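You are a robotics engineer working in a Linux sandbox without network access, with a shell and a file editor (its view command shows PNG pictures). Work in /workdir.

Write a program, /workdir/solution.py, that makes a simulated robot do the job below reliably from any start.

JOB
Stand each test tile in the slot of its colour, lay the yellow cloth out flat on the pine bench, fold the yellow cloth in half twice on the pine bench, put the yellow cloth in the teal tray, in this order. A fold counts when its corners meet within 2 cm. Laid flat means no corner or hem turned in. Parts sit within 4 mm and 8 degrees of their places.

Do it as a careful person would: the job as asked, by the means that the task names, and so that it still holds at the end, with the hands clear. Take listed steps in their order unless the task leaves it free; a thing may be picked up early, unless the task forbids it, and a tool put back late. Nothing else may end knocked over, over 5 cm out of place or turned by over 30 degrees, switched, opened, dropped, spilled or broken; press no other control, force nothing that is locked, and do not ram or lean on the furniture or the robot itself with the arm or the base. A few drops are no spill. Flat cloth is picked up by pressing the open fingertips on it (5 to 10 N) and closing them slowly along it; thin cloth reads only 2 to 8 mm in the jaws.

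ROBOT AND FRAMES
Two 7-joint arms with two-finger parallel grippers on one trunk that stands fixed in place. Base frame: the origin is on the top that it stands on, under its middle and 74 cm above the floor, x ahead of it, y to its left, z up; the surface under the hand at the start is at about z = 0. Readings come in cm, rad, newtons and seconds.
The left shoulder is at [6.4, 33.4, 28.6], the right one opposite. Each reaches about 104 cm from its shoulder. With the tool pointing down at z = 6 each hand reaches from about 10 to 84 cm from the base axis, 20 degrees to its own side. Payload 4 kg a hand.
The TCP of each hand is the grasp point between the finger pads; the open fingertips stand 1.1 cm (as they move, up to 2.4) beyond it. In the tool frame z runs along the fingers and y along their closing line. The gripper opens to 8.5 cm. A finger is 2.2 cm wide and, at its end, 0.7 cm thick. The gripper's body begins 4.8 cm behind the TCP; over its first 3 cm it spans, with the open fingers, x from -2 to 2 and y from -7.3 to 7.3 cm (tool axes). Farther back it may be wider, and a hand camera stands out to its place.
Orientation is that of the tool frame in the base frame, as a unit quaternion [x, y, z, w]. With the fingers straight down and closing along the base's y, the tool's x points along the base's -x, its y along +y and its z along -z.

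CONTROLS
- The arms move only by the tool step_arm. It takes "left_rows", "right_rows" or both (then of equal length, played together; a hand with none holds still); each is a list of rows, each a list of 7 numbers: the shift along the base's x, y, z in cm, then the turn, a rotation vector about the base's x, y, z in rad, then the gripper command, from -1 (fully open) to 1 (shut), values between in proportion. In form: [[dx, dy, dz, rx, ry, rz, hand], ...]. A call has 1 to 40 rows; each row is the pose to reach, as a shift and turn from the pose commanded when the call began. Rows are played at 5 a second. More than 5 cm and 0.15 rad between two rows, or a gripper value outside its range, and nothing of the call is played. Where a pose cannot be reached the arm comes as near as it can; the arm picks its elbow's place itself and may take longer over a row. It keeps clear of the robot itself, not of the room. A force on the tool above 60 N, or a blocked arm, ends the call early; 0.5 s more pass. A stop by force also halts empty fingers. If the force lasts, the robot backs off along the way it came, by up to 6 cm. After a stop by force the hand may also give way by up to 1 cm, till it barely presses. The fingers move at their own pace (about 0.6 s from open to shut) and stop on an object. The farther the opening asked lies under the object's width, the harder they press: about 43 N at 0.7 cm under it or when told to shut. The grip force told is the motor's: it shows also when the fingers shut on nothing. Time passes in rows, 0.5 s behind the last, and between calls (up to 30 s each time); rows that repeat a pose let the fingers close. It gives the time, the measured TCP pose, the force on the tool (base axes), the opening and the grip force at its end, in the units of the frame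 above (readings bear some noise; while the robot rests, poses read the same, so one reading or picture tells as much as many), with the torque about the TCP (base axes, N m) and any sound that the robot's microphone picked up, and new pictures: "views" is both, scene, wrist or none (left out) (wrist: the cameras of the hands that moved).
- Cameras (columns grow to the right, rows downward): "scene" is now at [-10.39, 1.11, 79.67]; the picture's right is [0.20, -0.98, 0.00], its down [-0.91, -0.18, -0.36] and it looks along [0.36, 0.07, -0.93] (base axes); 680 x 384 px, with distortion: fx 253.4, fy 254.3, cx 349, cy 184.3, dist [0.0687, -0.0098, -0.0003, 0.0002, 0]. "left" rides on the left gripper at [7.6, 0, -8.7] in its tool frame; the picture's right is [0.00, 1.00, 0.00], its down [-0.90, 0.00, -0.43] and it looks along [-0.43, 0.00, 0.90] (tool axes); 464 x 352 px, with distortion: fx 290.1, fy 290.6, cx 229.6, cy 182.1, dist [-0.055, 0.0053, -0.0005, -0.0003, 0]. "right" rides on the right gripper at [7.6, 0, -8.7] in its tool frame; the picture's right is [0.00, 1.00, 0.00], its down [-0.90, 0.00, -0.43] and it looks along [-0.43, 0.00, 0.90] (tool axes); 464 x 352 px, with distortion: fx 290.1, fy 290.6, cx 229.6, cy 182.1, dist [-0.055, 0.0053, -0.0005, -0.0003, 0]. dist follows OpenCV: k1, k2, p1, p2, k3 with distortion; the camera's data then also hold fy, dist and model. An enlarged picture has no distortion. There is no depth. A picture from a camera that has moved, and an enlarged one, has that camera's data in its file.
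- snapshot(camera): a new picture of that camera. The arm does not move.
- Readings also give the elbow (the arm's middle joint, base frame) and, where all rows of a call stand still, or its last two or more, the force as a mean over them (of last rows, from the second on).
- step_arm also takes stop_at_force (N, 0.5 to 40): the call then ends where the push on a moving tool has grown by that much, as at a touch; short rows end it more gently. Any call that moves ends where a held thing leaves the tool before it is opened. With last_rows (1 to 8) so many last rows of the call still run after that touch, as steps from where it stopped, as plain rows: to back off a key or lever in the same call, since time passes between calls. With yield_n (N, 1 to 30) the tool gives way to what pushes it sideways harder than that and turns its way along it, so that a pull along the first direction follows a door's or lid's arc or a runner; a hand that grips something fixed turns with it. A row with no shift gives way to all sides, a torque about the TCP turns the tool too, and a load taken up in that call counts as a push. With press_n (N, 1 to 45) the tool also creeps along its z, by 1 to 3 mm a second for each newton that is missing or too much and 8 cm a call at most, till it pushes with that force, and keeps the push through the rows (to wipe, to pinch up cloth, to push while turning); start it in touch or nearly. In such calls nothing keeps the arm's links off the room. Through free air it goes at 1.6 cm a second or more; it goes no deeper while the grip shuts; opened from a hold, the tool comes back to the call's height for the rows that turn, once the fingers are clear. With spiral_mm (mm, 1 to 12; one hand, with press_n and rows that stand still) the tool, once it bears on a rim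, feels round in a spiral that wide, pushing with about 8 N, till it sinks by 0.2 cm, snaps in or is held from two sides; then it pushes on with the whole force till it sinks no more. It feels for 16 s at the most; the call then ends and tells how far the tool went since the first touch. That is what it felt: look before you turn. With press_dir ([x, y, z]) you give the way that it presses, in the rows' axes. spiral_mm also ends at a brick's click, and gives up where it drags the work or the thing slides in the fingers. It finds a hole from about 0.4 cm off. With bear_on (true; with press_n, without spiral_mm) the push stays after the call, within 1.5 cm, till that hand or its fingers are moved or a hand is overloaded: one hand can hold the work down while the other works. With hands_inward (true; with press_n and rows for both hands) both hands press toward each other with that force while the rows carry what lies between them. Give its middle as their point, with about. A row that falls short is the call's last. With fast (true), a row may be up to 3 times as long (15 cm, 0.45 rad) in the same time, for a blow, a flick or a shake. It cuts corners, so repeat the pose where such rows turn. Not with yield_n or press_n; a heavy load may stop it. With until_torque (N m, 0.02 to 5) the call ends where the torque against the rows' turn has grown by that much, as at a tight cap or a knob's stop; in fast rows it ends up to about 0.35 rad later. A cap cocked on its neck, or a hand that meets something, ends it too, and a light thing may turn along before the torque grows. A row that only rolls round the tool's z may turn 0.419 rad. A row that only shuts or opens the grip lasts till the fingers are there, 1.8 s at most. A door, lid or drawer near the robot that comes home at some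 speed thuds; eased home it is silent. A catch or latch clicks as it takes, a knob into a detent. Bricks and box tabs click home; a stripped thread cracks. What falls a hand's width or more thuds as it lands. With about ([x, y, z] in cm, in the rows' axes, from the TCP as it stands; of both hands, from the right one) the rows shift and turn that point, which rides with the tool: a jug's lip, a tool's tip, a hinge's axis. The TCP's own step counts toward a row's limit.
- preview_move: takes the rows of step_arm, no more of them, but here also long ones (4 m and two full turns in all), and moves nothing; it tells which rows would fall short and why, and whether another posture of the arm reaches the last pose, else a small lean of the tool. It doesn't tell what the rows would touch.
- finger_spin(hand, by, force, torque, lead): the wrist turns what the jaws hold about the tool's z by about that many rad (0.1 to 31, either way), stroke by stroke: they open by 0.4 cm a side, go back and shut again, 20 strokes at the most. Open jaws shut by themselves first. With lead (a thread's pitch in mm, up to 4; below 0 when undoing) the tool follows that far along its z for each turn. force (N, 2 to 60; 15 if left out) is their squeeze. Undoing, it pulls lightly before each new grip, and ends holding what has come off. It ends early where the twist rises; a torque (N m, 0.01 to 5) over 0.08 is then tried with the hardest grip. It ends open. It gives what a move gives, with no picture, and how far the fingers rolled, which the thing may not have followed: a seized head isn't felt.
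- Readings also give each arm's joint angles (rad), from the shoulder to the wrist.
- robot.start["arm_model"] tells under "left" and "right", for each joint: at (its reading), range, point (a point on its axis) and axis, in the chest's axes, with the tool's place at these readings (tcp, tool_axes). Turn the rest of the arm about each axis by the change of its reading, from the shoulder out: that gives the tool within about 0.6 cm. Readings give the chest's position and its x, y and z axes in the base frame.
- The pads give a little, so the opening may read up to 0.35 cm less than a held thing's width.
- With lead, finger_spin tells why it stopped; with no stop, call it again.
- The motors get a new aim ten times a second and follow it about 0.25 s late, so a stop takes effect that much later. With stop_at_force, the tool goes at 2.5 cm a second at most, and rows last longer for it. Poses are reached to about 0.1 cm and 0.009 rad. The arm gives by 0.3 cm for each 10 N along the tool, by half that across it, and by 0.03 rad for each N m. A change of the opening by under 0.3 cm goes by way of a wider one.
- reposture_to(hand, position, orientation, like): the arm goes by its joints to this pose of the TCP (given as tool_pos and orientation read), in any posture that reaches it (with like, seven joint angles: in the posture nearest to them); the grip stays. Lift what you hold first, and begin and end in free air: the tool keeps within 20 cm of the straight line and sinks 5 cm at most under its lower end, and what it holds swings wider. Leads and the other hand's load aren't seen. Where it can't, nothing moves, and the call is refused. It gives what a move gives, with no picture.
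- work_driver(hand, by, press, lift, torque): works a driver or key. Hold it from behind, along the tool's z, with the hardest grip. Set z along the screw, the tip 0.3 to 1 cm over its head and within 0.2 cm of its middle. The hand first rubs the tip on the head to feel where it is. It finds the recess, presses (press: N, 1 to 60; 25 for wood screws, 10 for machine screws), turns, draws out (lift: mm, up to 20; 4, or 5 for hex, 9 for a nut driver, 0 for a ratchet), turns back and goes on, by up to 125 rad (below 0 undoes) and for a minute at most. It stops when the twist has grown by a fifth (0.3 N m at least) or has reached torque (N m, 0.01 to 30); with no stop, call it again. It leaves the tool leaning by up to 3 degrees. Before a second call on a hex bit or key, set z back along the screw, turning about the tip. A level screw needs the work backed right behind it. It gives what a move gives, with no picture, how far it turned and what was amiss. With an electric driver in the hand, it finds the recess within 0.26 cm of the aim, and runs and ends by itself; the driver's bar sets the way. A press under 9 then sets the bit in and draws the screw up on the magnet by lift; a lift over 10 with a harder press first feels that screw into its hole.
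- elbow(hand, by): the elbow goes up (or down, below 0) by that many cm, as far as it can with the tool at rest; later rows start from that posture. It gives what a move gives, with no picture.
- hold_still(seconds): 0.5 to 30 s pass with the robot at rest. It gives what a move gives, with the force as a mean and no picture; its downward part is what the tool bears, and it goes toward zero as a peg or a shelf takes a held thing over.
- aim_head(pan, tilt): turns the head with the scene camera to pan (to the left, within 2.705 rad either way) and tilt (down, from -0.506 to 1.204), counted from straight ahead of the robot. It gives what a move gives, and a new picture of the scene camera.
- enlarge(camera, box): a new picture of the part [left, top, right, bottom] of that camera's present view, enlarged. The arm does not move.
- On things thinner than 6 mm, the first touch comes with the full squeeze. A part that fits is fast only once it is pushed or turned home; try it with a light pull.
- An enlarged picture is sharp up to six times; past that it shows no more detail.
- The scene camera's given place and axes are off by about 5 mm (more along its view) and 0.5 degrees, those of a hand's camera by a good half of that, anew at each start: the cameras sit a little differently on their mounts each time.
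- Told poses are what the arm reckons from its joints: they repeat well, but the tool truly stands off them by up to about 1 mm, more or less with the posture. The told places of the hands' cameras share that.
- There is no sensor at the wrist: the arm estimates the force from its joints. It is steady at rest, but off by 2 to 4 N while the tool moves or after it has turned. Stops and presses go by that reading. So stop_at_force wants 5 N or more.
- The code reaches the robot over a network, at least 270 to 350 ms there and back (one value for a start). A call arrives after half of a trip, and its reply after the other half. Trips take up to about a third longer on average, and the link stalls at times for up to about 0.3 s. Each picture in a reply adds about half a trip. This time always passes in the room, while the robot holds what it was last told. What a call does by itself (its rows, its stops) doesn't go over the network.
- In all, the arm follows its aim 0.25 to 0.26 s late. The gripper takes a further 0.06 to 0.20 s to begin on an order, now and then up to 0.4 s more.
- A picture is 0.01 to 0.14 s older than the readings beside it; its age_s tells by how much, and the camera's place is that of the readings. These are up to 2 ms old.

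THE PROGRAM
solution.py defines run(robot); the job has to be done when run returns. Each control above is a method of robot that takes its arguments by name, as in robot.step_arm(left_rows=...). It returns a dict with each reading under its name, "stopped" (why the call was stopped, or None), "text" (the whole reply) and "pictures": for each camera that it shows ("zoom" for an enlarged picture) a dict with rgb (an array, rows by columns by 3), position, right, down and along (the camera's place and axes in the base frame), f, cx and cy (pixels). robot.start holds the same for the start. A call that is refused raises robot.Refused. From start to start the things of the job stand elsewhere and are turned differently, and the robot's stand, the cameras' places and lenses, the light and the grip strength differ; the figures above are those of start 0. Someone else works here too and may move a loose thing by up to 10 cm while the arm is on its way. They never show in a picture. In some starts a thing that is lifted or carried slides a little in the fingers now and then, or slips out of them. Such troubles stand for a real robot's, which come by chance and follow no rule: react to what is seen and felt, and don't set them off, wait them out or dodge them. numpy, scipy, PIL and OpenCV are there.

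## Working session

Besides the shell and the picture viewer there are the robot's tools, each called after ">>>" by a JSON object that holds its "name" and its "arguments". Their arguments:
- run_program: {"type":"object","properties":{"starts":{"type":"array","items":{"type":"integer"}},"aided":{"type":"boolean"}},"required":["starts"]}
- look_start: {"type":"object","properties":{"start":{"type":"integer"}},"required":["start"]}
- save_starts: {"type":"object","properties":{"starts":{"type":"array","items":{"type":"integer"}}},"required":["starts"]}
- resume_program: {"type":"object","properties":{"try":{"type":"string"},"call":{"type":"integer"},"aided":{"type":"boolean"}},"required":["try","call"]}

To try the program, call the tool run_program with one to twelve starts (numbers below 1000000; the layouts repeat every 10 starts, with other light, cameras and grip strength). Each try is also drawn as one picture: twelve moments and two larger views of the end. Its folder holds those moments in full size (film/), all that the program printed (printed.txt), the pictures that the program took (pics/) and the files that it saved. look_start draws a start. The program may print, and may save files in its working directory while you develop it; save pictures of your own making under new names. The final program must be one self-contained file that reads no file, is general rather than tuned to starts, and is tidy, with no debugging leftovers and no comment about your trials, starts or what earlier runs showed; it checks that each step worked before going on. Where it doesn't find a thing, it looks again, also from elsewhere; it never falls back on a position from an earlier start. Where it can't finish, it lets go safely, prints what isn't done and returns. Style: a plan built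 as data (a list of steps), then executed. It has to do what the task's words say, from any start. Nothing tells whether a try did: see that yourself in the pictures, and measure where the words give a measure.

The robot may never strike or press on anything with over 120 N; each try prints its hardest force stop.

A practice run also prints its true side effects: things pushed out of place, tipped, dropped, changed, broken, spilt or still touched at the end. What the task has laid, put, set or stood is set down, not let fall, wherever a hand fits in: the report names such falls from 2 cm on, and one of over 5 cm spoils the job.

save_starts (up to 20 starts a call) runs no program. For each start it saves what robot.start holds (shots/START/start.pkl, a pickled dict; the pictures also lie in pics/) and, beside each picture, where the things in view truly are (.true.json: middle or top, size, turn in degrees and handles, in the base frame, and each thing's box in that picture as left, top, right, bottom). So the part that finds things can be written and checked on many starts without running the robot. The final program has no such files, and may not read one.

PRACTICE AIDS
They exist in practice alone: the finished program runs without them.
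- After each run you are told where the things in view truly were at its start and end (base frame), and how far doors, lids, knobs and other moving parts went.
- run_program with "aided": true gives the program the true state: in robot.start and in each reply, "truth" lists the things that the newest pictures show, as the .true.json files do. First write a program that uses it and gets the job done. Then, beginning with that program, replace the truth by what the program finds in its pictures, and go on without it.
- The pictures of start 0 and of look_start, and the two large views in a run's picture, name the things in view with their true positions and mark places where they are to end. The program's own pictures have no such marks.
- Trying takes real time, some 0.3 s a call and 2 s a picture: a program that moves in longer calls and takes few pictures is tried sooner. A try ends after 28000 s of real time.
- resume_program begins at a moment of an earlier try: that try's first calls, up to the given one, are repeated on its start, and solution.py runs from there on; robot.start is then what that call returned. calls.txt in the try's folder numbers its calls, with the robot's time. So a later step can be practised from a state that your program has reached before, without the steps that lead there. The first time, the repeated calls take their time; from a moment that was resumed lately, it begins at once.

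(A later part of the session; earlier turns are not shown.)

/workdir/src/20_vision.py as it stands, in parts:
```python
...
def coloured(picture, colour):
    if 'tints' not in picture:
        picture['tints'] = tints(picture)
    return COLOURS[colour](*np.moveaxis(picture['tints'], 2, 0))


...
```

```bash
cd /workdir; grep -v '^RES\|blue shorts\|POST' runs/045_start76/log.txt | cut -c1-170 | sed 's/\[\[25.1.*//' | sed -n '48,135p'; echo; grep -v 'blue shorts' runs/045_start82/log.txt | grep -A8 '^#9[0-5] ' | cut -c1-270 | head -14
```

```text
   > tile_in ('green', ([39.25, -73.24], 89.3, 6.9), [[39.1, -73.3, 3.9], 89.0, 0]) (0.1s)
#25 63.5 place_tile/pick_tile r[39.3, -73.19, 7.85, 1.55, -0.0, -0.0] g3.44 F-0  
#26 65.3 place_tile/pick_tile r[39.16, -73.21, 4.36, 1.56, 0.0, -0.0] g3.44 F-0  
      moved green test tile [39.1, -73.3, 3.9] -> [39.2, -73.3, 3.9] 89.0 1
#27 66.5 place_tile/pick_tile r[39.27, -73.32, 4.34, 1.56, 0.0, 0.01] g1.61 F2  
      moved green test tile [39.2, -73.3, 3.9] -> [49.0, -61.0, 11.6] 88.0 1
#28 70.4 place_tile/seat_tile r[48.97, -61.01, 12.06, 1.53, 0.0, -0.01] g1.61 F-0  
   > rest_unmoved True (0.0s)
      moved green test tile [49.0, -61.0, 11.6] -> [49.0, -61.0, 7.3] 88.0 1
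#29 72.1 place_tile/seat_tile r[49.01, -61.05, 7.75, 1.53, -0.0, 0.01] g1.61 F-3  
      moved green test tile [49.0, -61.0, 7.3] -> [49.0, -61.1, 6.6] 88.0 0
#30 73.7 seat_tile/lower_tile r[49.05, -61.11, 7.04, 1.53, -0.0, 0.01] g1.61 F-1  STOP stopped in row 4 (right hand): the force on the tool changed by as much as was aske
      moved green test tile [49.0, -61.1, 6.6] -> [39.2, -73.1, 5.1] 89.0 1
#31 77.4 place_tile/seat_tile r[39.18, -73.18, 5.49, 1.55, 0.0, 0.0] g1.61 F-1  
      moved green test tile [39.2, -73.1, 5.1] -> [39.2, -73.2, 3.9] 89.0 1
#32 78.8 seat_tile/lower_tile r[39.23, -73.19, 4.33, 1.55, -0.0, 0.0] g1.61 F4  
      moved green test tile [39.2, -73.2, 3.9] -> [39.2, -73.1, 3.9] 89.0 0
#33 81.7 seat_tile/let_go r[39.24, -73.19, 9.83, 1.55, -0.0, 0.0] g3.41 F0  
#34 84.4 survey_tile/look r[40.62, -61.86, 25.07, 1.53, 0.01, 0.3] g8.53 F0 
   > rest_in (([42.09, -60.74], 177.5, 8), [[41.9, -60.8, 2.3], 88.0]) (0.1s)
   > tile_in ('green', ([39.35, -72.99], 88.4, 6.9), [[39.2, -73.1, 3.9], 89.0, 0]) (0.3s)
#35 87.0 place_tile/pick_tile r[39.27, -72.96, 11.92, 1.54, -0.0, -0.0] g8.53 F0  
   > tile_in ('green', ([39.4, -73.12], 89.4, 6.9), [[39.2, -73.1, 3.9], 89.0, 0]) (0.1s)
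#36 89.1 place_tile/pick_tile r[39.5, -73.16, 7.84, 1.56, 0.01, -0.0] g3.41 F0  
#37 90.8 place_tile/pick_tile r[39.39, -73.08, 4.33, 1.56, -0.0, -0.0] g3.41 F1  
      moved green test tile [39.2, -73.1, 3.9] -> [39.3, -73.2, 3.9] 90.0 1
#38 92.0 place_tile/pick_tile r[39.33, -73.12, 4.33, 1.56, 0.01, -0.0] g1.61 F2  
      moved green test tile [39.3, -73.2, 3.9] -> [49.0, -61.1, 11.7] 88.0 0
#39 95.8 place_tile/seat_tile r[49.03, -61.05, 12.06, 1.53, -0.0, 0.0] g1.61 F0  
   > rest_unmoved True (0.0s)
      moved green test tile [49.0, -61.1, 11.7] -> [49.0, -61.1, 7.4] 87.0 0
#40 97.5 place_tile/seat_tile r[48.95, -61.01, 7.81, 1.52, -0.0, 0.0] g1.61 F0  
      moved green test tile [49.0, -61.1, 7.4] -> [49.0, -61.1, 5.1] 87.0 0
#41 99.6 seat_tile/lower_tile r[48.97, -61.02, 5.5, 1.53, -0.0, 0.0] g1.61 F3  
#42 102.2 seat_tile/let_go r[49.0, -61.03, 9.84, 1.53, -0.0, 0.0] g2.60 F-2  
#43 104.7 survey_tile/look r[40.65, -61.83, 25.08, 1.53, 0.01, 0.3] g8.49 F-1 
   > rest_in (([42.14, -60.71], 177.5, 7), [[42.0, -60.8, 2.3], 88.0]) (0.0s)
   > tile_in ('green', ([49.11, -61.01], 88.0, 8.1), [[48.9, -61.1, 5.1], 87.0, 0]) (0.2s)
   > rest_in (([42.14, -60.71], 177.5, 7), [[42.0, -60.8, 2.3], 88.0]) (0.0s)
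   > tile_in ('red', ([49.93, -73.97], 87.0, 6.9), [[49.8, -74.1, 3.9], 88.0, 0]) (0.3s)
#44 107.8 place_tile/pick_tile r[49.86, -73.95, 11.95, 1.52, 0.0, -0.0] g8.49 F-2  
   > tile_in ('red', ([49.98, -74.06], 87.9, 6.9), [[49.8, -74.1, 3.9], 88.0, 0]) (0.1s)
#45 110.1 place_tile/pick_tile r[49.94, -74.1, 7.89, 1.53, 0.0, 0.0] g3.44 F-1  
#46 111.8 place_tile/pick_tile r[50.06, -74.06, 4.33, 1.53, -0.0, 0.0] g3.44 F-0  
#47 113.0 place_tile/pick_tile r[49.98, -73.98, 4.29, 1.53, 0.0, -0.0] g1.61 F-2  
      moved red test tile [49.9, -74.1, 3.9] -> [44.4, -61.0, 11.7] 88.0 0
#48 116.7 place_tile/seat_tile r[44.42, -60.9, 12.08, 1.53, 0.0, 0.0] g1.61 F-2  
   > rest_unmoved True (0.0s)
      moved red test tile [44.4, -61.0, 11.7] -> [44.4, -60.9, 7.4] 87.0 0
#49 118.3 place_tile/seat_tile r[44.4, -60.74, 7.78, 1.53, -0.0, -0.0] g1.61 F-4  
      moved red test tile [44.4, -60.9, 7.4] -> [44.5, -60.9, 6.6] 87.0 0
#50 120.0 seat_tile/lower_tile r[44.46, -60.8, 6.93, 1.53, -0.0, 0.0] g1.61 F0  STOP stopped in row 4 (right hand): the force on the tool changed by as much as was asked;
      moved red test tile [44.5, -60.9, 6.6] -> [50.0, -74.2, 5.1] 88.0 0
#51 123.4 place_tile/seat_tile r[50.01, -74.05, 5.44, 1.53, -0.0, -0.0] g1.61 F-2  
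      moved red test tile [50.0, -74.2, 5.1] -> [50.0, -74.2, 3.9] 88.0 0
#52 124.9 seat_tile/lower_tile r[50.03, -74.05, 4.31, 1.53, -0.0, -0.0] g1.61 F3  
#53 127.1 seat_tile/let_go r[50.01, -74.04, 9.85, 1.53, -0.0, -0.0] g3.41 F1  
#54 129.7 survey_tile/look r[40.61, -61.87, 25.13, 1.53, 0.01, 0.3] g8.53 F1 
   > rest_in (([42.21, -60.75], 177.4, 7), [[42.0, -60.8, 2.3], 88.0]) (0.1s)
   > tile_in ('red', ([50.1, -74.07], 87.1, 6.9), [[50.0, -74.2, 3.9], 88.0, 0]) (0.5s)
#55 132.7 place_tile/pick_tile r[50.12, -74.03, 11.92, 1.52, 0.0, 0.0] g8.53 F0  
   > tile_in ('red', ([50.2, -74.12], 87.6, 6.9), [[50.0, -74.2, 3.9], 88.0, 0]) (0.1s)
#56 134.8 place_tile/pick_tile r[50.18, -74.12, 7.92, 1.52, 0.0, 0.0] g3.44 F1  
#57 136.7 place_tile/pick_tile r[50.19, -74.19, 4.32, 1.53, 0.0, 0.0] g3.44 F2  
      moved red test tile [50.0, -74.2, 3.9] -> [50.2, -74.1, 3.9] 88.0 1
#58 137.9 place_tile/pick_tile r[50.28, -74.07, 4.35, 1.53, -0.0, 0.0] g1.61 F2  
      moved red test tile [50.2, -74.1, 3.9] -> [44.4, -60.9, 11.7] 88.0 1
#59 141.6 place_tile/seat_tile r[44.44, -60.84, 12.08, 1.53, 0.0, 0.0] g1.61 F-2  
   > rest_unmoved True (0.0s)
      moved red test tile [44.4, -60.9, 11.7] -> [44.5, -60.9, 7.3] 87.0 1
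#60 143.3 place_tile/seat_tile r[44.46, -60.87, 7.75, 1.52, -0.0, -0.0] g1.61 F1  
      moved red test tile [44.5, -60.9, 7.3] -> [44.4, -60.9, 5.1] 87.0 1
#61 145.1 seat_tile/lower_tile r[44.45, -60.83, 5.52, 1.52, 0.0, -0.0] g1.61 F2  
      moved red test tile [44.4, -60.9, 5.1] -> [44.4, -60.9, 5.1] 87.0 0
#62 147.6 seat_tile/let_go r[44.44, -60.84, 9.8, 1.52, -0.0, 0.0] g2.60 F-2  
#63 150.0 survey_tile/look r[40.74, -61.85, 25.11, 1.52, 0.01, 0.29] g8.49 F-2 
   > rest_in (([42.2, -60.75], 177.6, 6), [[42.1, -60.8, 2.3], 88.0]) (0.1s)
   > tile_in ('red', ([44.59, -60.76], 87.7, 8.1), [[44.4, -60.9, 5.1], 87.0, 0]) (0.3s)
   > rest_in (([42.2, -60.75], 177.6, 6), [[42.1, -60.8, 2.3], 88.0]) (0.1s)
   > tile_in ('cream', None, [[33.0, -73.5, 3.9], 88.0, 0]) (0.4s)
#64 153.6 survey_tile/look r[40.87, -46.03, 37.13, 1.53, 0.02, 0.3] g8.49 F-1 
   > rest_in (([42.14, -60.81], 177.3, 6), [[42.1, -60.8, 2.3], 88.0]) (0.1s)
   > tile_in ('cream', None, [[33.0, -73.5, 3.9], 88.0, 0]) (0.0s)
#65 158.3 survey_tile/look r[34.77, -67.05, 31.2, 3.09, -0.3, 0.01] g8.49 F-2 
   > rest_in (([42.28, -60.67], 177.4, 5), [[42.1, -60.8, 2.3], 88.0]) (0.1s)
   > rest_unmoved True (0.0s)
   > tile_in ('cream', None, [[33.0, -73.5, 3.9], 88.0, 0]) (1.8s)
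#66 165.6 survey_tile/look r[44.67, -67.45, 31.18, 0.34, 0.22, -0.01] g8.49 F-0 

#90 253.5 pinch/gather l[24.98, -5.92, 0.19, 3.77, -0.0, 0.0] g0.59 F11 r[41.32, -17.16, 0.14, 3.86, -0.01, -0.01] g0.66 F9 [[33.3, -1.6, 0.1], [43.6, -17.7, 0.1], [20.5, -24.6, 0.4], [23.4, -3.7, 0.2]] 
#91 255.9 pinch/raise_ridge l[25.0, -5.82, 1.88, 3.78, -0.0, 0.0] g0.31 F-1 r[40.94, -17.13, 1.87, 3.86, -0.0, -0.01] g0.20 F-2 [[33.4, -1.6, 0.1], [42.2, -17.1, 0.1], [20.5, -24.7, 0.4], [23.8, -4.4, 0.1]] 
#92 259.4 lay_by_hold/carry l[18.07, -3.39, 32.06, 2.82, 0.45, -0.0] g0.27 F0 r[18.03, -23.01, 32.13, 2.91, 0.45, 0.01] g0.20 F0 [[20.3, -3.5, 22.8], [17.9, -23.7, 30.0], [13.4, -8.5, 18.9], [17.8, -1.3, 30.4]] 
#93 263.3 lay_by_hold/carry l[18.03, 0.29, 32.15, 2.82, 0.45, 0.01] g0.27 F-1 r[18.02, -26.69, 32.07, 2.9, 0.45, -0.01] g0.20 F-0 [[21.0, -4.3, 24.9], [17.9, -27.2, 29.9], [9.1, -9.5, 23.2], [17.8, 2.3, 30.5]] STOP stopped in row 15 (left hand): the force on the tool ch
      POST left [1.1, 0.3, 0.2, 1.5, -0.4, 1.7, -0.5] [12.0, 23.0, 69.0]
      POST right [0.2, -0.1, -0.0, 1.9, -0.1, 1.7, -0.5] [3.0, -34.0, 71.0]
#94 268.2 lay_by_hold/carry l[50.44, -0.12, 2.46, 2.82, 0.0, -0.0] g0.27 F0 r[50.53, -26.25, 2.51, 2.92, 0.0, 0.01] g0.20 F-1 [[47.1, -5.1, 0.4], [51.4, -26.8, 0.5], [34.2, -10.5, 0.4], [50.9, 1.9, 0.9]] 
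#95 269.6 lay_by_hold/set_down l[51.42, -0.15, 0.46, 2.82, 0.0, -0.0] g0.27 F1 r[51.52, -26.26, 0.43, 2.92, 0.0, 0.01] g0.20 F2  
      moved teal tray [46.1, -41.9, 1.3] -> [45.9, -42.6, 1.3] 89.0 0
#96 272.3 lay_by_hold/set_down l[52.38, 2.46, 4.51, 2.81, -0.0, -0.01] g5.54 F-2 r[50.9, -28.96, 4.47, 2.92, -0.0, 0.0] g5.54 F-0  
#97 276.4 find/look l[42.97, 18.79, 21.94, 2.81, -0.0, 0.0] g4.06 F-1 r[35.93, -13.17, 41.11, 3.14, -0.3, 0.0] g8.46 F-1 [[33.7, -14.1, 19.0], [37.8, -10.5, 38.7], [31.4, -11.5, 20.6], [32.1, -7.0, 9.6]] 
#98 279.4 find/look l[42.92, 30.41, 21.97, 2.81, -0.0, 0.0] g4.06 F0 r[27.97, -1.55, 41.1, 3.14, -0.3, 0.0] g8.50 F0 [[28.3, -1.2, 18.6], [30.0, 1.3, 38.7], [25.7, -1.1, 20.8], [27.0, 1.3, 9.7]] 
#99 282.2 find/look l[43.07, 42.82, 21.98, 2.82, 0.0, -0.0] g4.06 F-0 r[27.73, 10.8, 47.2, 3.15, -0.3, -0.0] g8.46 F-0 [[26.7, 11.1, 24.8], [29.9, 14.1, 44.8], [25.5, 10.6, 26.9], [26.1, 13.9, 15.7]] 
#100 285.9 find/look l[42.94, 11.95, 22.04, 2.82, 0.0, 0.0] g4.06 F-0 r[31.69, -20.74, 41.09, 2.35, -0.21, 0.21] g8.46 F-0 [[31.7, -21.3, 18.7], [35.8, -19.8, 38.6], [30.7, -16.6, 20.5], [32.1, -12.6, 9.7]] 
```

```bash
cd /workdir; ls runs/045_start82/pics | tail -22 | tr '\n' ' '; cat dev/mont.py; cat src/40_parts.py
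```

```text
136_right.json 136_right.png 137_left.json 137_left.png 137_right.json 137_right.png 138_left.json 138_left.png 138_right.json 138_right.png 140_left.json 140_left.png 140_right.json 140_right.png 141_left.json 141_left.png 141_right.json 141_right.png 142_left.json 142_left.png 142_right.json 142_right.png import sys, cv2, numpy as np
# usage: mont.py out cols height files...
out, cols, H = sys.argv[1], int(sys.argv[2]), int(sys.argv[3])
ims = []
for f in sys.argv[4:]:
    im = cv2.imread(f)
    if im is None: print('missing', f); continue
    im = cv2.resize(im, (int(im.shape[1] * H / im.shape[0]), H), interpolation=cv2.INTER_CUBIC if H > im.shape[0] else cv2.INTER_AREA)
    p = f.split('/'); lab = (p[1][:14] + ' ' if len(p) > 2 else '') + p[-1][:-4]
    cv2.putText(im, lab, (3, 13), 0, 0.45, (0, 0, 0), 3); cv2.putText(im, lab, (3, 13), 0, 0.45, (255, 255, 255), 1)
    ims.append(im)
rows = [np.hstack(ims[i:i + cols]) for i in range(0, len(ims), cols)]
W = max(r.shape[1] for r in rows)
cv2.imwrite(out, np.vstack([np.pad(r, ((0, 0), (0, W - r.shape[1]), (0, 0))) for r in rows]))
# ---------------------------------------------------------------- the rest and the tiles

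TILE_COLOURS = ('green', 'red', 'cream', 'blue')
TILE_WIDTH, TILE_THICKNESS = 6.0, 1.6
BOARD_Z, SLOT_FLOOR_Z, REST_Z = 0.9, 2.1, 3.7
TILES_SPREAD, BENCH_EDGE_X = 17.0, 57.5
MARKS_APART, SLOT_PITCH, REST_SIZE = 8.25, 4.6, np.array([19.6, 9.6])


def marks_in(picture):
    """The patches that have the size of a slot's colour mark, as (colour, pixel, place)."""
    marks, clear = [], unobstructed(picture)
    for colour in TILE_COLOURS:
        for pixels in blobs(picture, colour, 12):
            points = on_plane(picture, pixels, REST_Z).astype(np.float32)
            narrow, wide = sorted(cv2.minAreaRect(points)[1])
            blur = 2.5 * length(picture['position'] - np.r_[points[0], REST_Z]) / picture['f']
            if 1.0 - blur < narrow < 1.6 and 2.05 - blur < wide < 2.7 and clear[pixels[:, 1], pixels[:, 0]].all():
                marks.append((colour, project(picture, np.r_[points.mean(0), REST_Z]), points.mean(0)))
    return marks


class Rest:
    """The slotted rest: its middle, the heading of its row of slots and their colours in order."""

    def __init__(self, middle, angle, order):
        self.middle, self.angle, self.order = np.asarray(middle, float), angle, order

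    def slot(self, colour):
        return self.middle + toward(self.angle) * SLOT_PITCH * (self.order.index(colour) - 1.5)

    def mark(self, colour, side):
        return self.slot(colour) + across(toward(self.angle)) * side * MARKS_APART / 2

    def footprint(self, margin):
        axis = toward(self.angle)
        signs = np.array(list(itertools.product((1, -1), repeat=2)))
        return self.middle + (signs * (REST_SIZE / 2 + margin)) @ np.array([axis, across(axis)])

    def covers(self, spot, margin):
        axis = toward(self.angle)
        return (np.abs([(spot - self.middle) @ axis, (spot - self.middle) @ across(axis)]) < REST_SIZE / 2 + margin).all()

    def ground(self, spot):
        """The height of what a tile at this spot most likely bears on."""
        return REST_Z if self.covers(spot, 0) else BOARD_Z

    def matches(self, marks, within):
        return [(colour, side, pixel, place) for colour, pixel, place in marks for side in (1, -1)
                if length(place - self.mark(colour, side)) < within]

    def fitted(self, matches):
        def errors(v):
            rest = Rest(v[:2], v[2], self.order)
            return np.concatenate([rest.mark(colour, side) - place for colour, side, _, place in matches])

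        v = least_squares(errors, np.r_[self.middle, self.angle], loss='soft_l1', f_scale=0.05).x
        return Rest(v[:2], v[2], self.order)


def rests_through(picture, marks, order):
    """The rests that pairs of marks allow: of one slot or, on the camera's side, of two slots."""
    for (colour, _, a), (other, _, b) in itertools.permutations(marks, 2):
        if colour == other and abs(length(b - a) - MARKS_APART) < 0.7:
            angle = heading(across(b - a))
            for colours in [order] if order else itertools.permutations(TILE_COLOURS):
                yield Rest((a + b) / 2 - toward(angle) * SLOT_PITCH * (colours.index(colour) - 1.5), angle, colours)
        elif order and abs(length(b - a) - SLOT_PITCH * (order.index(other) - order.index(colour))) < 0.7 and colour != other:
            row = unit(b - a)
            side = across(row) * np.sign(across(row) @ (picture['position'][:2] - a))
            yield Rest(a - side * MARKS_APART / 2 - row * SLOT_PITCH * (order.index(colour) - 1.5), heading(row), order)


def rest_in(picture, known=None):
    """The rest that most marks in the picture agree on, with those marks; None if too few do."""
    marks, order = marks_in(picture), known and known.order
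    rests = [known] * (known is not None) + list(rests_through(picture, marks, order))
    rest, matches = max(((rest, rest.matches(marks, 0.8)) for rest in rests), key=lambda found: len(found[1]), default=(None, []))
    enough = len(matches) >= 3 if known else len({match[0] for match in matches}) == 4
    return (rest.fitted(matches), matches) if enough else None


def camera_error(views, rest):
    """How the camera sits off its told place, from views (picture, matched marks) of one rest."""
    def errors(v):
        found = Rest(v[6:8], v[8], rest.order)
        misses = [project(corrected(picture, v[:6]), [np.r_[found.mark(colour, side), REST_Z] for colour, side, _, _ in matches])
                  - [match[2] for match in matches] for picture, matches in views]
        return np.r_[np.concatenate(misses).ravel() / 0.6, v[:3] / 0.25, v[3:6] / 0.004]

    fit = least_squares(errors, np.r_[np.zeros(6), rest.middle, rest.angle], loss='soft_l1', x_scale='jac')
    return fit.x[:6] if np.median(np.abs(fit.fun[:-6])) < 1.5 and length(fit.x[:3]) < 1.2 else None


class Tile:
    """A tile as a box: the middle and heading of its top face, that face's height and its depth."""

    def __init__(self, middle, angle, top):
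        self.middle, self.angle, self.top, self.misfit = np.asarray(middle, float), angle, top, 0.0
        self.standing = top > TILE_WIDTH - 0.5
        self.depth, self.height = (TILE_THICKNESS, TILE_WIDTH) if self.standing else (TILE_WIDTH, TILE_THICKNESS)

    def points(self, shares, z):
        axis = toward(self.angle)
        xy = self.middle + (np.asarray(shares) * [TILE_WIDTH / 2, self.depth / 2]) @ np.array([axis, across(axis)])
        return np.c_[xy, np.full(len(xy), z)]

    def silhouette(self, picture):
        square = [(1, 1), (1, -1), (-1, -1), (-1, 1)]
        box = np.vstack([self.points(square, z) for z in (self.top, self.top - self.height)])
        pixels = project(picture, box)
        return pixels[cv2.convexHull(pixels.astype(np.float32), returnPoints=False)[:, 0]]


def fit_tile(picture, pixels, top, ground, marks, sides_show):
    """The box whose top face lies within a patch that lies within its silhouette, and the misfit."""
    mask = np.zeros(picture['rgb'].shape[:2], np.uint8)
    mask[pixels[:, 1], pixels[:, 0]] = 1
    edge = max(cv2.findContours(mask, cv2.RETR_EXTERNAL, cv2.CHAIN_APPROX_NONE)[0], key=len)[:, 0]
    cv2.drawContours(mask, [edge], 0, 1, -1)
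    outside = cv2.distanceTransform(np.uint8((mask == 0) & unobstructed(picture)), cv2.DIST_L2, 5)
    for mark in marks:
        clear = np.linalg.norm(on_plane(picture, edge, REST_Z) - mark, axis=1) > 1.6
        edge = edge[clear] if clear.sum() > 20 else edge
    edge = edge[np.linspace(0, len(edge) - 1, 60).astype(int)].astype(float)
    run = np.linspace(-1, 1, 9)
    rim = np.array([(a, b) for a in run for b in run if max(abs(a), abs(b)) == 1])

    def errors(v):
        tile = Tile(v[:2], v[2], top)
        face, hull = project(picture, tile.points(rim, top)), tile.silhouette(picture)
        sides = np.roll(hull, -1, 0) - hull
        normals = np.c_[sides[:, 1], -sides[:, 0]] / (np.linalg.norm(sides, axis=1)[:, None] + 1e-9)
        beyond = ((edge[:, None] - hull) * normals).sum(2).max(1) + 1
        foot = project(picture, tile.points(rim[::3], max(top - tile.height, ground)))
        bare = [map_coordinates(outside, points.T[::-1], order=1, mode='nearest') for points in (face, foot)]
        return np.r_[bare[0], 0.5 * sides_show * bare[1], np.maximum(beyond, 0)]

    points = on_plane(picture, pixels, top)
    guesses = [np.r_[spot, angle] for angle in np.arange(12) * PI / 12
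               for spot in (points.mean(0), on_plane(picture, pixels.mean(0), top * 0.7))]
    guesses.sort(key=lambda v: np.abs(errors(v)).sum())
    fits = [least_squares(errors, v, loss='soft_l1', x_scale=[1, 1, 0.3], max_nfev=25) for v in guesses[:3]]
    fit = min(fits, key=lambda fit: fit.cost)
    scale = length(picture['position'] - np.r_[fit.x[:2], top]) / picture['f']
    return Tile(fit.x[:2], fit.x[2], top), float(np.sqrt(np.mean(fit.fun ** 2)) * scale)


def tile_in(picture, colour, rest, near, within, worst=0.25):
    """The tile of this colour that fits the picture best within a distance of a spot, or None."""
    marks, clear, found = [rest.mark(colour, side) for side in (1, -1)], unobstructed(picture), []
    for pixels in blobs(picture, colour, 60)[:8]:
        points = on_plane(picture, pixels, REST_Z + 1).astype(np.float32)
        spot = points.mean(0)
        if (4.5 < max(cv2.minAreaRect(points)[1]) < 17 and clear[pixels[:, 1], pixels[:, 0]].mean() > 0.7
                and length(spot - near) < within and rest.middle[0] - TILES_SPREAD < spot[0] < BENCH_EDGE_X + 2):
            if rest.covers(spot, 0):
                tops = [SLOT_FLOOR_Z + TILE_WIDTH, REST_Z + TILE_WIDTH, REST_Z + TILE_THICKNESS]
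            else:
                tops = [BOARD_Z + TILE_WIDTH, TILE_WIDTH, BOARD_Z + TILE_THICKNESS, TILE_THICKNESS]
            for rank, top in enumerate(tops):
                tile, misfit = fit_tile(picture, pixels, top, REST_Z * rest.covers(spot, 0), marks, colour != 'cream')
                tile.misfit = misfit + (0.1 if rest.covers(spot, 0) else 0.025) * min(rank, 1)
                found.append(tile)
                if misfit < 0.05:
                    break
    return min((tile for tile in found if tile.misfit < worst), key=lambda tile: tile.misfit, default=None)
```

```bash
cd /workdir; grep -v '^RES\|blue shorts\|POST' runs/045_start76/log.txt | cut -c1-150 | sed 's/\[\[25.1.*//' | sed -n '135,215p' | grep -v 'rest_in\|rest_unm'; ls runs/045_start76/pics | tr '\n' ' ' | sed 's/[0-9]*_[a-z]*.json//g'
```

```text
#66 165.6 survey_tile/look r[44.67, -67.45, 31.18, 0.34, 0.22, -0.01] g8.49 F-0 
#67 167.7 survey_tile/look r[46.13, -67.63, 31.11, -0.05, 0.3, -0.01] g8.49 F0 
   > tile_in ('cream', None, [[33.0, -73.5, 3.9], 88.0, 0]) (1.3s)
#68 173.5 survey_tile/look r[40.67, -61.43, 37.2, 1.53, 0.01, 0.3] g8.49 F-2 
   > tile_in ('cream', ([32.79, -73.51], 90.5, 6.9), [[33.0, -73.5, 3.9], 88.0, 0]) (0.8s)
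#69 178.6 raise_tile/shift_by_edges r[32.77, -73.44, 5.67, 0.01, -0.0, -0.0] g8.00 F2  
#70 181.4 raise_tile/shift_by_edges r[32.8, -73.52, 0.71, 0.01, -0.0, -0.0] g8.00 F-1  
#71 183.5 raise_tile/shift_by_edges r[32.84, -73.52, 0.79, 0.01, 0.0, 0.0] g6.97 F1  
      moved cream test tile [33.0, -73.6, 3.9] -> [39.1, -42.8, 6.8] 159.0 0
#72 189.5 raise_tile/shift_by_edges r[39.0, -42.94, 3.68, 1.25, 0.0, 0.0] g6.91 F-2  
      moved cream test tile [39.1, -42.8, 6.8] -> [39.1, -42.8, 3.0] 160.0 0
#73 192.4 raise_tile/shift_by_edges r[39.06, -42.97, -0.1, 1.25, 0.0, 0.0] g6.91 F1  STOP stopped in row 9 (right hand): the force on the tool changed
#74 194.8 shift_by_edges/let_go r[38.95, -42.98, 10.03, 1.25, -0.0, -0.0] g8.00 F-2  
#75 197.5 raise_tile/look r[39.06, -37.98, 13.13, 1.57, -0.0, 0.3] g8.28 F0 
   > tile_in ('cream', ([39.23, -42.75], 159.2, 6.0), [[39.1, -42.8, 3.0], 160.0, 0]) (0.3s)
#76 200.9 survey_tile/look r[40.71, -61.87, 25.14, 1.54, 0.01, 0.3] g8.28 F0 
   > tile_in ('cream', ([39.43, -43.35], 159.0, 6.9), [[39.1, -42.8, 3.0], 160.0, 0]) (1.6s)
#77 206.1 place_tile/pick_tile r[39.4, -43.32, 11.94, 2.77, -0.0, -0.0] g8.28 F-2  
   > tile_in ('cream', ([39.13, -42.65], 159.5, 6.0), [[39.1, -42.8, 3.0], 160.0, 0]) (0.6s)
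#78 208.7 place_tile/pick_tile r[39.13, -42.65, 6.94, 2.78, 0.0, 0.01] g3.41 F-1  
#79 210.3 place_tile/pick_tile r[39.13, -42.65, 3.38, 2.79, 0.01, -0.0] g3.41 F-0  
      moved cream test tile [39.1, -42.8, 3.0] -> [39.1, -42.7, 3.0] 160.0 1
#80 211.6 place_tile/pick_tile r[39.12, -42.66, 3.41, 2.79, -0.0, -0.0] g1.61 F-1  
      moved cream test tile [39.1, -42.7, 3.0] -> [39.9, -60.7, 11.7] 87.0 1
#81 215.8 place_tile/seat_tile r[39.93, -60.6, 12.12, 1.52, 0.0, 0.0] g1.61 F-3  
      moved cream test tile [39.9, -60.7, 11.7] -> [39.9, -60.6, 7.4] 88.0 1
#82 217.5 place_tile/seat_tile r[39.93, -60.62, 7.82, 1.53, 0.0, -0.0] g1.61 F-1  
      moved cream test tile [39.9, -60.6, 7.4] -> [39.9, -60.7, 5.1] 88.0 1
#83 219.9 seat_tile/lower_tile r[39.91, -60.66, 5.48, 1.53, 0.0, -0.0] g1.61 F0  STOP stopped in row 6 (right hand): the force on the tool changed by 
      moved cream test tile [39.9, -60.7, 5.1] -> [39.9, -60.7, 5.1] 88.0 0
#84 222.2 seat_tile/let_go r[39.95, -60.65, 10.08, 1.53, 0.0, -0.0] g2.60 F-1  
#85 224.6 survey_tile/look r[40.69, -61.84, 25.08, 1.53, 0.01, 0.3] g8.53 F-2 
   > tile_in ('cream', None, [[39.9, -60.7, 5.1], 88.0, 0]) (1.0s)
#86 228.5 survey_tile/look r[40.87, -45.97, 37.17, 1.53, 0.01, 0.3] g8.53 F0 
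   > tile_in ('cream', ([31.89, -67.51], 87.2, 6.9), [[39.9, -60.7, 5.1], 88.0, 0]) (0.4s)
#87 232.0 place_tile/pick_tile r[31.89, -67.47, 11.88, 1.52, 0.0, 0.0] g8.53 F-0  
   > tile_in ('cream', None, [[39.9, -60.7, 5.1], 88.0, 0]) (0.4s)
#88 235.3 survey_tile/look r[40.78, -61.81, 25.13, 1.53, 0.01, 0.3] g8.53 F-1 
   > tile_in ('cream', ([40.03, -60.02], 86.5, 8.1), [[39.9, -60.7, 5.1], 88.0, 0]) (1.0s)
#89 238.4 place_tile/pick_tile r[40.02, -60.08, 13.13, 1.51, 0.0, 0.01] g8.53 F-1  
   > tile_in ('cream', ([40.01, -60.63], 87.1, 8.1), [[39.9, -60.7, 5.1], 88.0, 0]) (0.2s)
#90 240.6 place_tile/pick_tile r[39.98, -60.64, 9.05, 1.52, 0.01, -0.01] g3.44 F-0  
#91 242.3 place_tile/pick_tile r[40.01, -60.55, 5.54, 1.52, -0.0, 0.0] g3.44 F0  
      moved cream test tile [39.9, -60.7, 5.1] -> [40.0, -60.7, 5.1] 87.0 1
#92 243.6 place_tile/pick_tile r[40.01, -60.64, 5.52, 1.52, -0.0, 0.0] g1.61 F0  
      moved red test tile [44.5, -60.9, 5.1] -> [44.8, -60.9, 5.2] 87.0 8
      moved cream test tile [40.0, -60.7, 5.1] -> [41.5, -61.0, 5.8] 89.0 48
#93 246.0 place_tile/seat_tile r[39.99, -60.66, 12.11, 1.53, -0.0, 0.0] g0.00 F0  STOP stopped in row 7 (right hand): the held thing left the tool; th
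#94 248.2 seat_tile/let_go r[39.99, -60.66, 12.11, 1.53, -0.0, 0.0] g3.41 F1  
#95 250.5 survey_tile/look r[40.72, -61.91, 25.18, 1.53, 0.01, 0.3] g8.53 F-2 
   > tile_in ('cream', None, [[41.5, -61.0, 5.8], 89.0, 48]) (1.5s)
#96 254.9 survey_tile/look r[40.86, -45.88, 37.13, 1.52, 0.01, 0.3] g8.53 F-2 
   > tile_in ('cream', ([31.78, -68.06], 86.5, 6.9), [[41.5, -61.0, 5.8], 89.0, 48]) (0.7s)
#97 258.8 place_tile/pick_tile r[31.78, -68.04, 11.85, 1.52, 0.0, 0.0] g8.53 F-0  
   > tile_in ('cream', None, [[41.5, -61.0, 5.8], 89.0, 48]) (0.0s)
#98 261.6 survey_tile/look r[40.75, -61.91, 25.18, 1.52, 0.01, 0.3] g8.53 F-0 
   > tile_in ('cream', None, [[41.5, -61.0, 5.8], 89.0, 48]) (1.5s)
#99 266.1 survey_tile/look r[40.87, -45.9, 37.17, 1.53, 0.01, 0.29] g8.53 F1 
   > tile_in ('cream', ([31.79, -67.43], 86.9, 6.9), [[41.5, -61.0, 5.8], 89.0, 48]) (0.4s)
#100 269.6 place_tile/pick_tile r[31.76, -67.49, 11.92, 1.51, 0.0, 0.01] g8.53 F0  
   > tile_in ('cream', ([31.09, -69.48], 91.8, 6.9), [[41.5, -61.0, 5.8], 89.0, 48]) (0.4s)
#101 272.9 survey_tile/look r[40.81, -61.87, 25.17, 1.52, 0.01, 0.3] g8.53 F0 
 000_left.png  000_right.png  000_scene.png  001_left.png  001_right.png  004_left.png  004_right.png  005_left.png  005_right.png  007_right.png  008_right.png  014_right.png  022_right.png  024_right.png  029_right.png  032_right.png  033_right.png  039_right.png  047_right.png  049_right.png  054_right.png  060_right.png  061_right.png  066_right.png  074_right.png  075_right.png  080_right.png  085_right.png  087_right.png  088_right.png  091_right.png  093_right.png  102_right.png  103_right.png  105_right.png  110_right.png  114_right.png  116_right.png  117_right.png  118_right.png  119_right.png  124_right.png  126_right.png  127_right.png  129_right.png  130_right.png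  131_right.png  132_right.png  134_right.png  135_right.png  136_right.png  139_right.png  140_right.png  141_right.png  142_right.png  143_right.png  145_right.png  146_right.png  147_right.png  150_right.png  151_right.png 
```

```bash
cd /workdir; ls runs/045_start82/pics/*right.png | tail -14 | head -3; python3 dev/mont.py tmp/m.png 3 300 $(ls runs/045_start82/pics/*right.png | tail -13 | head -2) runs/045_start82/film/$(ls runs/045_start82/film | tail -1); cat src/20_vision.py
```

```text
runs/045_start82/pics/113_right.png
runs/045_start82/pics/118_right.png
runs/045_start82/pics/129_right.png
# ---------------------------------------------------------------- vision

def axes_of(picture):
    return np.array([picture['right'], picture['down'], picture['along']], float)


def distortion(picture, x, y):
    k1, k2, p1, p2, k3 = picture.get('dist', [0] * 5)
    r2 = x * x + y * y
    radial = r2 * (k1 + r2 * (k2 + r2 * k3))
    return (x * radial + 2 * p1 * x * y + p2 * (r2 + 2 * x * x),
            y * radial + p1 * (r2 + 2 * y * y) + 2 * p2 * x * y)


def project(picture, points):
    local = (np.asarray(points, float) - picture['position']) @ axes_of(picture).T
    x, y = (np.clip(local[..., i] / np.maximum(local[..., 2], 0.1), -2, 2) for i in (0, 1))
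    dx, dy = distortion(picture, x, y)
    return np.stack([picture['cx'] + picture['f'] * (x + dx),
                     picture['cy'] + picture.get('fy', picture['f']) * (y + dy)], -1)


def on_plane(picture, pixels, z):
    """Where the rays through these pixels meet the height z."""
    pixels = np.asarray(pixels, float)
    x = u = (pixels[..., 0] - picture['cx']) / picture['f']
    y = v = (pixels[..., 1] - picture['cy']) / picture.get('fy', picture['f'])
    for _ in range(6):
        dx, dy = distortion(picture, x, y)
        x, y = u - dx, v - dy
    rays = np.stack([x, y, np.ones_like(x)], -1) @ axes_of(picture)
    origin = np.asarray(picture['position'], float)
    return origin[:2] + rays[..., :2] * ((z - origin[2]) / np.minimum(rays[..., 2:], -0.05))


def corrected(picture, error):
    """The picture with its camera shifted and turned by error, given in the camera's own axes."""
    axes = axes_of(picture)
    right, down, along = Rotation.from_rotvec(error[3:]).as_matrix() @ axes
    return dict(picture, position=picture['position'] + error[:3] @ axes, right=right, down=down, along=along)


def tints(picture):
    """Per pixel: redness, yellowness and lightness as logarithms, relative to the bench's wood."""
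    level = np.log(cv2.GaussianBlur(picture['rgb'].astype(np.float32), (0, 0), 0.7) + 4)
    tint = np.dstack([level[..., 0] - level[..., 1], level[..., 1] - level[..., 2], level[..., 1]])
    woody = (tint[..., 0] > 0.22) & (tint[..., 0] < 0.7) & (np.abs(tint[..., 1] - 1.45 * tint[..., 0]) < 0.3)
    return tint - (np.median(tint[woody], 0) if woody.mean() > 0.03 else np.float32([0.35, 0.5, 4.5]))


def is_yellow(red, yellow, light):
    """Full yellow, or the inner part of a patch that a sheen makes paler."""
    strength = np.where((yellow > -0.03) & (red > -0.36), yellow - 1.45 * red, 0)
    return ((strength > 0.33) & (yellow > 0.08)) | (cv2.erode(strength, disc(2)) > 0.2)


COLOURS = {
    'yellow': is_yellow,
    'teal': lambda red, yellow, light: (red < -0.5) & (yellow > -0.57) & (yellow < -0.28),
    'blue': lambda red, yellow, light: (red < -0.38) & (yellow < -0.55),
    'green': lambda red, yellow, light: (red < -0.48) & (yellow > -0.25),
    'red': lambda red, yellow, light: (red > 0.15) & (yellow - red < -0.55),
    'cream': lambda red, yellow, light: (red < -0.19) & (red > -0.42) & (yellow > -0.47) & (yellow < -0.05)
    & (light > 0.3) & (light > cv2.dilate(cv2.blur(light, (3, 3)), disc(5)) - 0.2),
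}


def coloured(picture, colour):
    if 'tints' not in picture:
        picture['tints'] = tints(picture)
    return COLOURS[colour](*np.moveaxis(picture['tints'], 2, 0))


def unobstructed(picture):
    """The part of a hand's picture that neither its frame nor the fingers cut."""
    rows, columns = np.indices(picture['rgb'].shape[:2])
    clear = (rows > 1) & (rows < rows.max() - 1) & (columns > 1) & (columns < columns.max() - 1)
    if 'gap' in picture:
        clear &= (rows < picture['cy'] + 30) | (np.abs(columns - picture['cx']) < 11.5 * picture['gap'] - 10)
    return clear


def disc(radius):
    return cv2.getStructuringElement(cv2.MORPH_ELLIPSE, (2 * radius + 1, 2 * radius + 1))


def evenly_spaced(loop):
    """A closed chain of cells, smoothed and with its points one cell apart."""
    loop = gaussian_filter1d(loop.astype(float), 1.2, axis=0, mode='wrap')
    loop = np.vstack([loop, loop[:1]])
    run = np.r_[0, np.cumsum(np.linalg.norm(np.diff(loop, axis=0), axis=1))]
    return np.stack([np.interp(np.arange(0, run[-1] + 0.01), run, loop[:, i]) for i in (0, 1)], -1)


class Patch:
    """The largest patch of one colour, seen from above on a level plane."""
    CELL, HALF = 0.2, 45

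    def __init__(self, picture, colour, centre, z):
        self.picture, self.colour, self.z, self.origin = picture, colour, z, np.asarray(centre, float) - self.HALF
        steps = np.arange(0, 2 * self.HALF, self.CELL)
        x, y = np.meshgrid(self.origin[0] + steps, self.origin[1] + steps)
        pixels = project(picture, np.dstack([x, y, np.full_like(x, z)])).astype(np.float32)
        self.seen, self.raw = (cv2.remap(mask.astype(np.float32), pixels, None, cv2.INTER_LINEAR) > 0.5
                               for mask in (unobstructed(picture), coloured(picture, colour)))
        mask = cv2.morphologyEx(np.uint8(self.raw & self.seen), cv2.MORPH_CLOSE, disc(2))
        contours = cv2.findContours(mask, cv2.RETR_EXTERNAL, cv2.CHAIN_APPROX_NONE)[0]
        self.mask, self.area = np.zeros_like(mask), 0.0
        if contours:
            contour = max(contours, key=cv2.contourArea)
            cv2.drawContours(self.mask, [contour], 0, 1, -1)
            self.area = self.mask.sum() * self.CELL ** 2
            self.outline = self.origin + evenly_spaced(contour[::-1, 0]) * self.CELL  # anticlockwise
            self.middle = self.origin + np.argwhere(self.mask).mean(0)[::-1] * self.CELL
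            self.whole = bool(self.seen[cv2.dilate(self.mask, disc(2)) > 0].all())
            self.depths = cv2.distanceTransform(self.mask, cv2.DIST_L2, 5) * self.CELL

    def cells(self, points):
        index = np.round((np.asarray(points) - self.origin) / self.CELL).astype(int)
        index = np.clip(index, 0, len(self.mask) - 1)
        return index[..., 1], index[..., 0]

    def depth(self, points):
        """How far inside the patch the points lie."""
        return self.depths[self.cells(points)]

    def unevenness(self, points):
        """How much the lightness varies among the points; ridges and flaps show in it."""
        pixels = project(self.picture, np.c_[points, np.full(len(points), self.z)])
        return float(map_coordinates(self.picture['tints'][..., 2], pixels.T[::-1], order=1, mode='nearest').std())

    def deepest(self):
        return self.origin + np.array(np.unravel_index(self.depths.argmax(), self.depths.shape))[::-1] * self.CELL

    def rectangle(self):
        """Middle, the axis nearest to x, and the sizes along and across it."""
        middle, sizes, degrees = cv2.minAreaRect(self.outline.astype(np.float32))
        angle = wrap(np.radians(degrees), PI / 2)
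        swapped = abs(wrap(np.radians(degrees) - angle, PI)) > 0.1
        return np.array(middle), toward(angle), np.array(sizes[::-1] if swapped else sizes)

    def unmoved(self, picture, slack):
        """Whether a new picture shows the outline within slack of where it was, allowing for raised edges."""
        low, high = (Patch(picture, self.colour, self.origin + self.HALF, self.z + rise) for rise in (0, 1.2))
        rim, near = disc(int(slack / self.CELL)), cv2.dilate(self.mask, disc(int(8 / self.CELL))) > 0
        shown = cv2.dilate(low.mask | high.mask | low.raw, disc(3)) > 0
        gone = (cv2.erode(self.mask & self.raw, rim) > 0) & low.seen & high.seen & ~shown
        come = (cv2.dilate(self.mask, rim) == 0) & near & (low.mask & high.mask > 0)
        return (gone.sum() + come.sum()) * self.CELL ** 2 < 5


def blobs(picture, colour, least):
    """The pixels of each patch of a colour that has at least so many, largest first."""
    mask = cv2.morphologyEx(np.uint8(coloured(picture, colour)), cv2.MORPH_OPEN, disc(1))
    count, labels, stats, _ = cv2.connectedComponentsWithStats(mask)
    order = sorted(range(1, count), key=lambda i: -stats[i, cv2.CC_STAT_AREA])
    return [np.argwhere(labels == i)[:, ::-1] for i in order if stats[i, cv2.CC_STAT_AREA] >= least]


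def glimpse(picture, colour, z):
    """Roughly where the largest patch of a colour within the arms' reach lies, or None."""
    spots = [on_plane(picture, pixels.mean(0), z) for pixels in blobs(picture, colour, 25)]
    return next((spot for spot in spots if 8 < spot[0] < 65 and abs(spot[1]) < 110), None)
```

View /workdir/tmp/m.png

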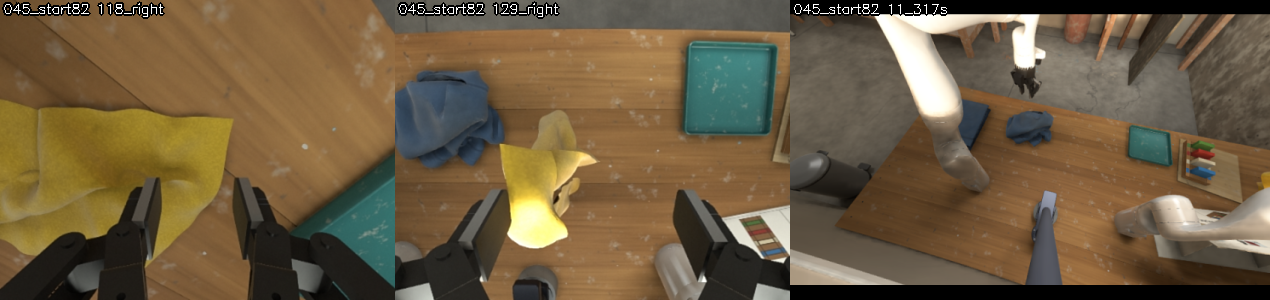

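```bash
cd /workdir; cat > dev/t27.py <<'E'
import sys,json,cv2,numpy as np,glob
src=''.join(open(f).read() for f in sorted(glob.glob('src/*.py'))); exec(src)
def load(f):
    p=json.load(open(f[:-4]+'.json')); p['rgb']=cv2.imread(f)[...,::-1].copy()
    for k in ('position','right','down','along'): p[k]=np.array(p[k],float)
    return p
if __name__=='__main__':
    ims=[]
    for f in sys.argv[1:]:
        p=load(f); m=coloured(p,'cream'); im=p['rgb'][...,::-1].copy(); o=im.copy(); o[m]=(255,0,255); ims.append(np.vstack([im,o]))
    cv2.imwrite('tmp/m.png',np.hstack(ims))
E
cat runs/045_start76/pics/085_right.json | head -c 600; python3 dev/t27.py runs/045_start76/pics/{085,087,088,114}_right.png; for k in $(seq 72 83); do echo $k $(grep -c 'lower_tile' runs/045_start$k/log.txt) none $(grep -c "tile_in ('[a-z]*', None" runs/045_start$k/log.txt) $(grep -m1 'make_room\|find/look' runs/045_start$k/log.txt | cut -c1-12) $(grep -c 'seat_tile.*left the tool' runs/045_start$k/log.txt); done
```

```text
{"position": [40.6, -66.12, 37.89], "right": [-0.9989, 0.0474, -0.0012], "down": [0.0466, 0.9871, 0.1534], "along": [0.0085, 0.1532, -0.9882], "f": 290.1, "cx": 229.6, "cy": 182.1, "fy": 290.6, "dist": [-0.055, 0.0053, -0.0005, -0.0003, 0], "model": "radial", "age_s": 0.023}72 4 none 0 #42 106.0 fi 0
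73 6 none 0 #53 130.9 fi 0
74 4 none 0 #42 101.8 fi 0
75 4 none 0 #42 107.0 fi 0
76 9 none 19 2
77 8 none 0 #78 186.5 fi 2
78 4 none 0 #42 102.8 fi 0
79 4 none 0 #42 105.5 fi 0
80 4 none 0 #42 107.1 fi 0
81 6 none 0 #53 129.5 fi 0
82 4 none 0 #42 108.7 fi 0
83 4 none 0 #42 104.2 fi 0
```

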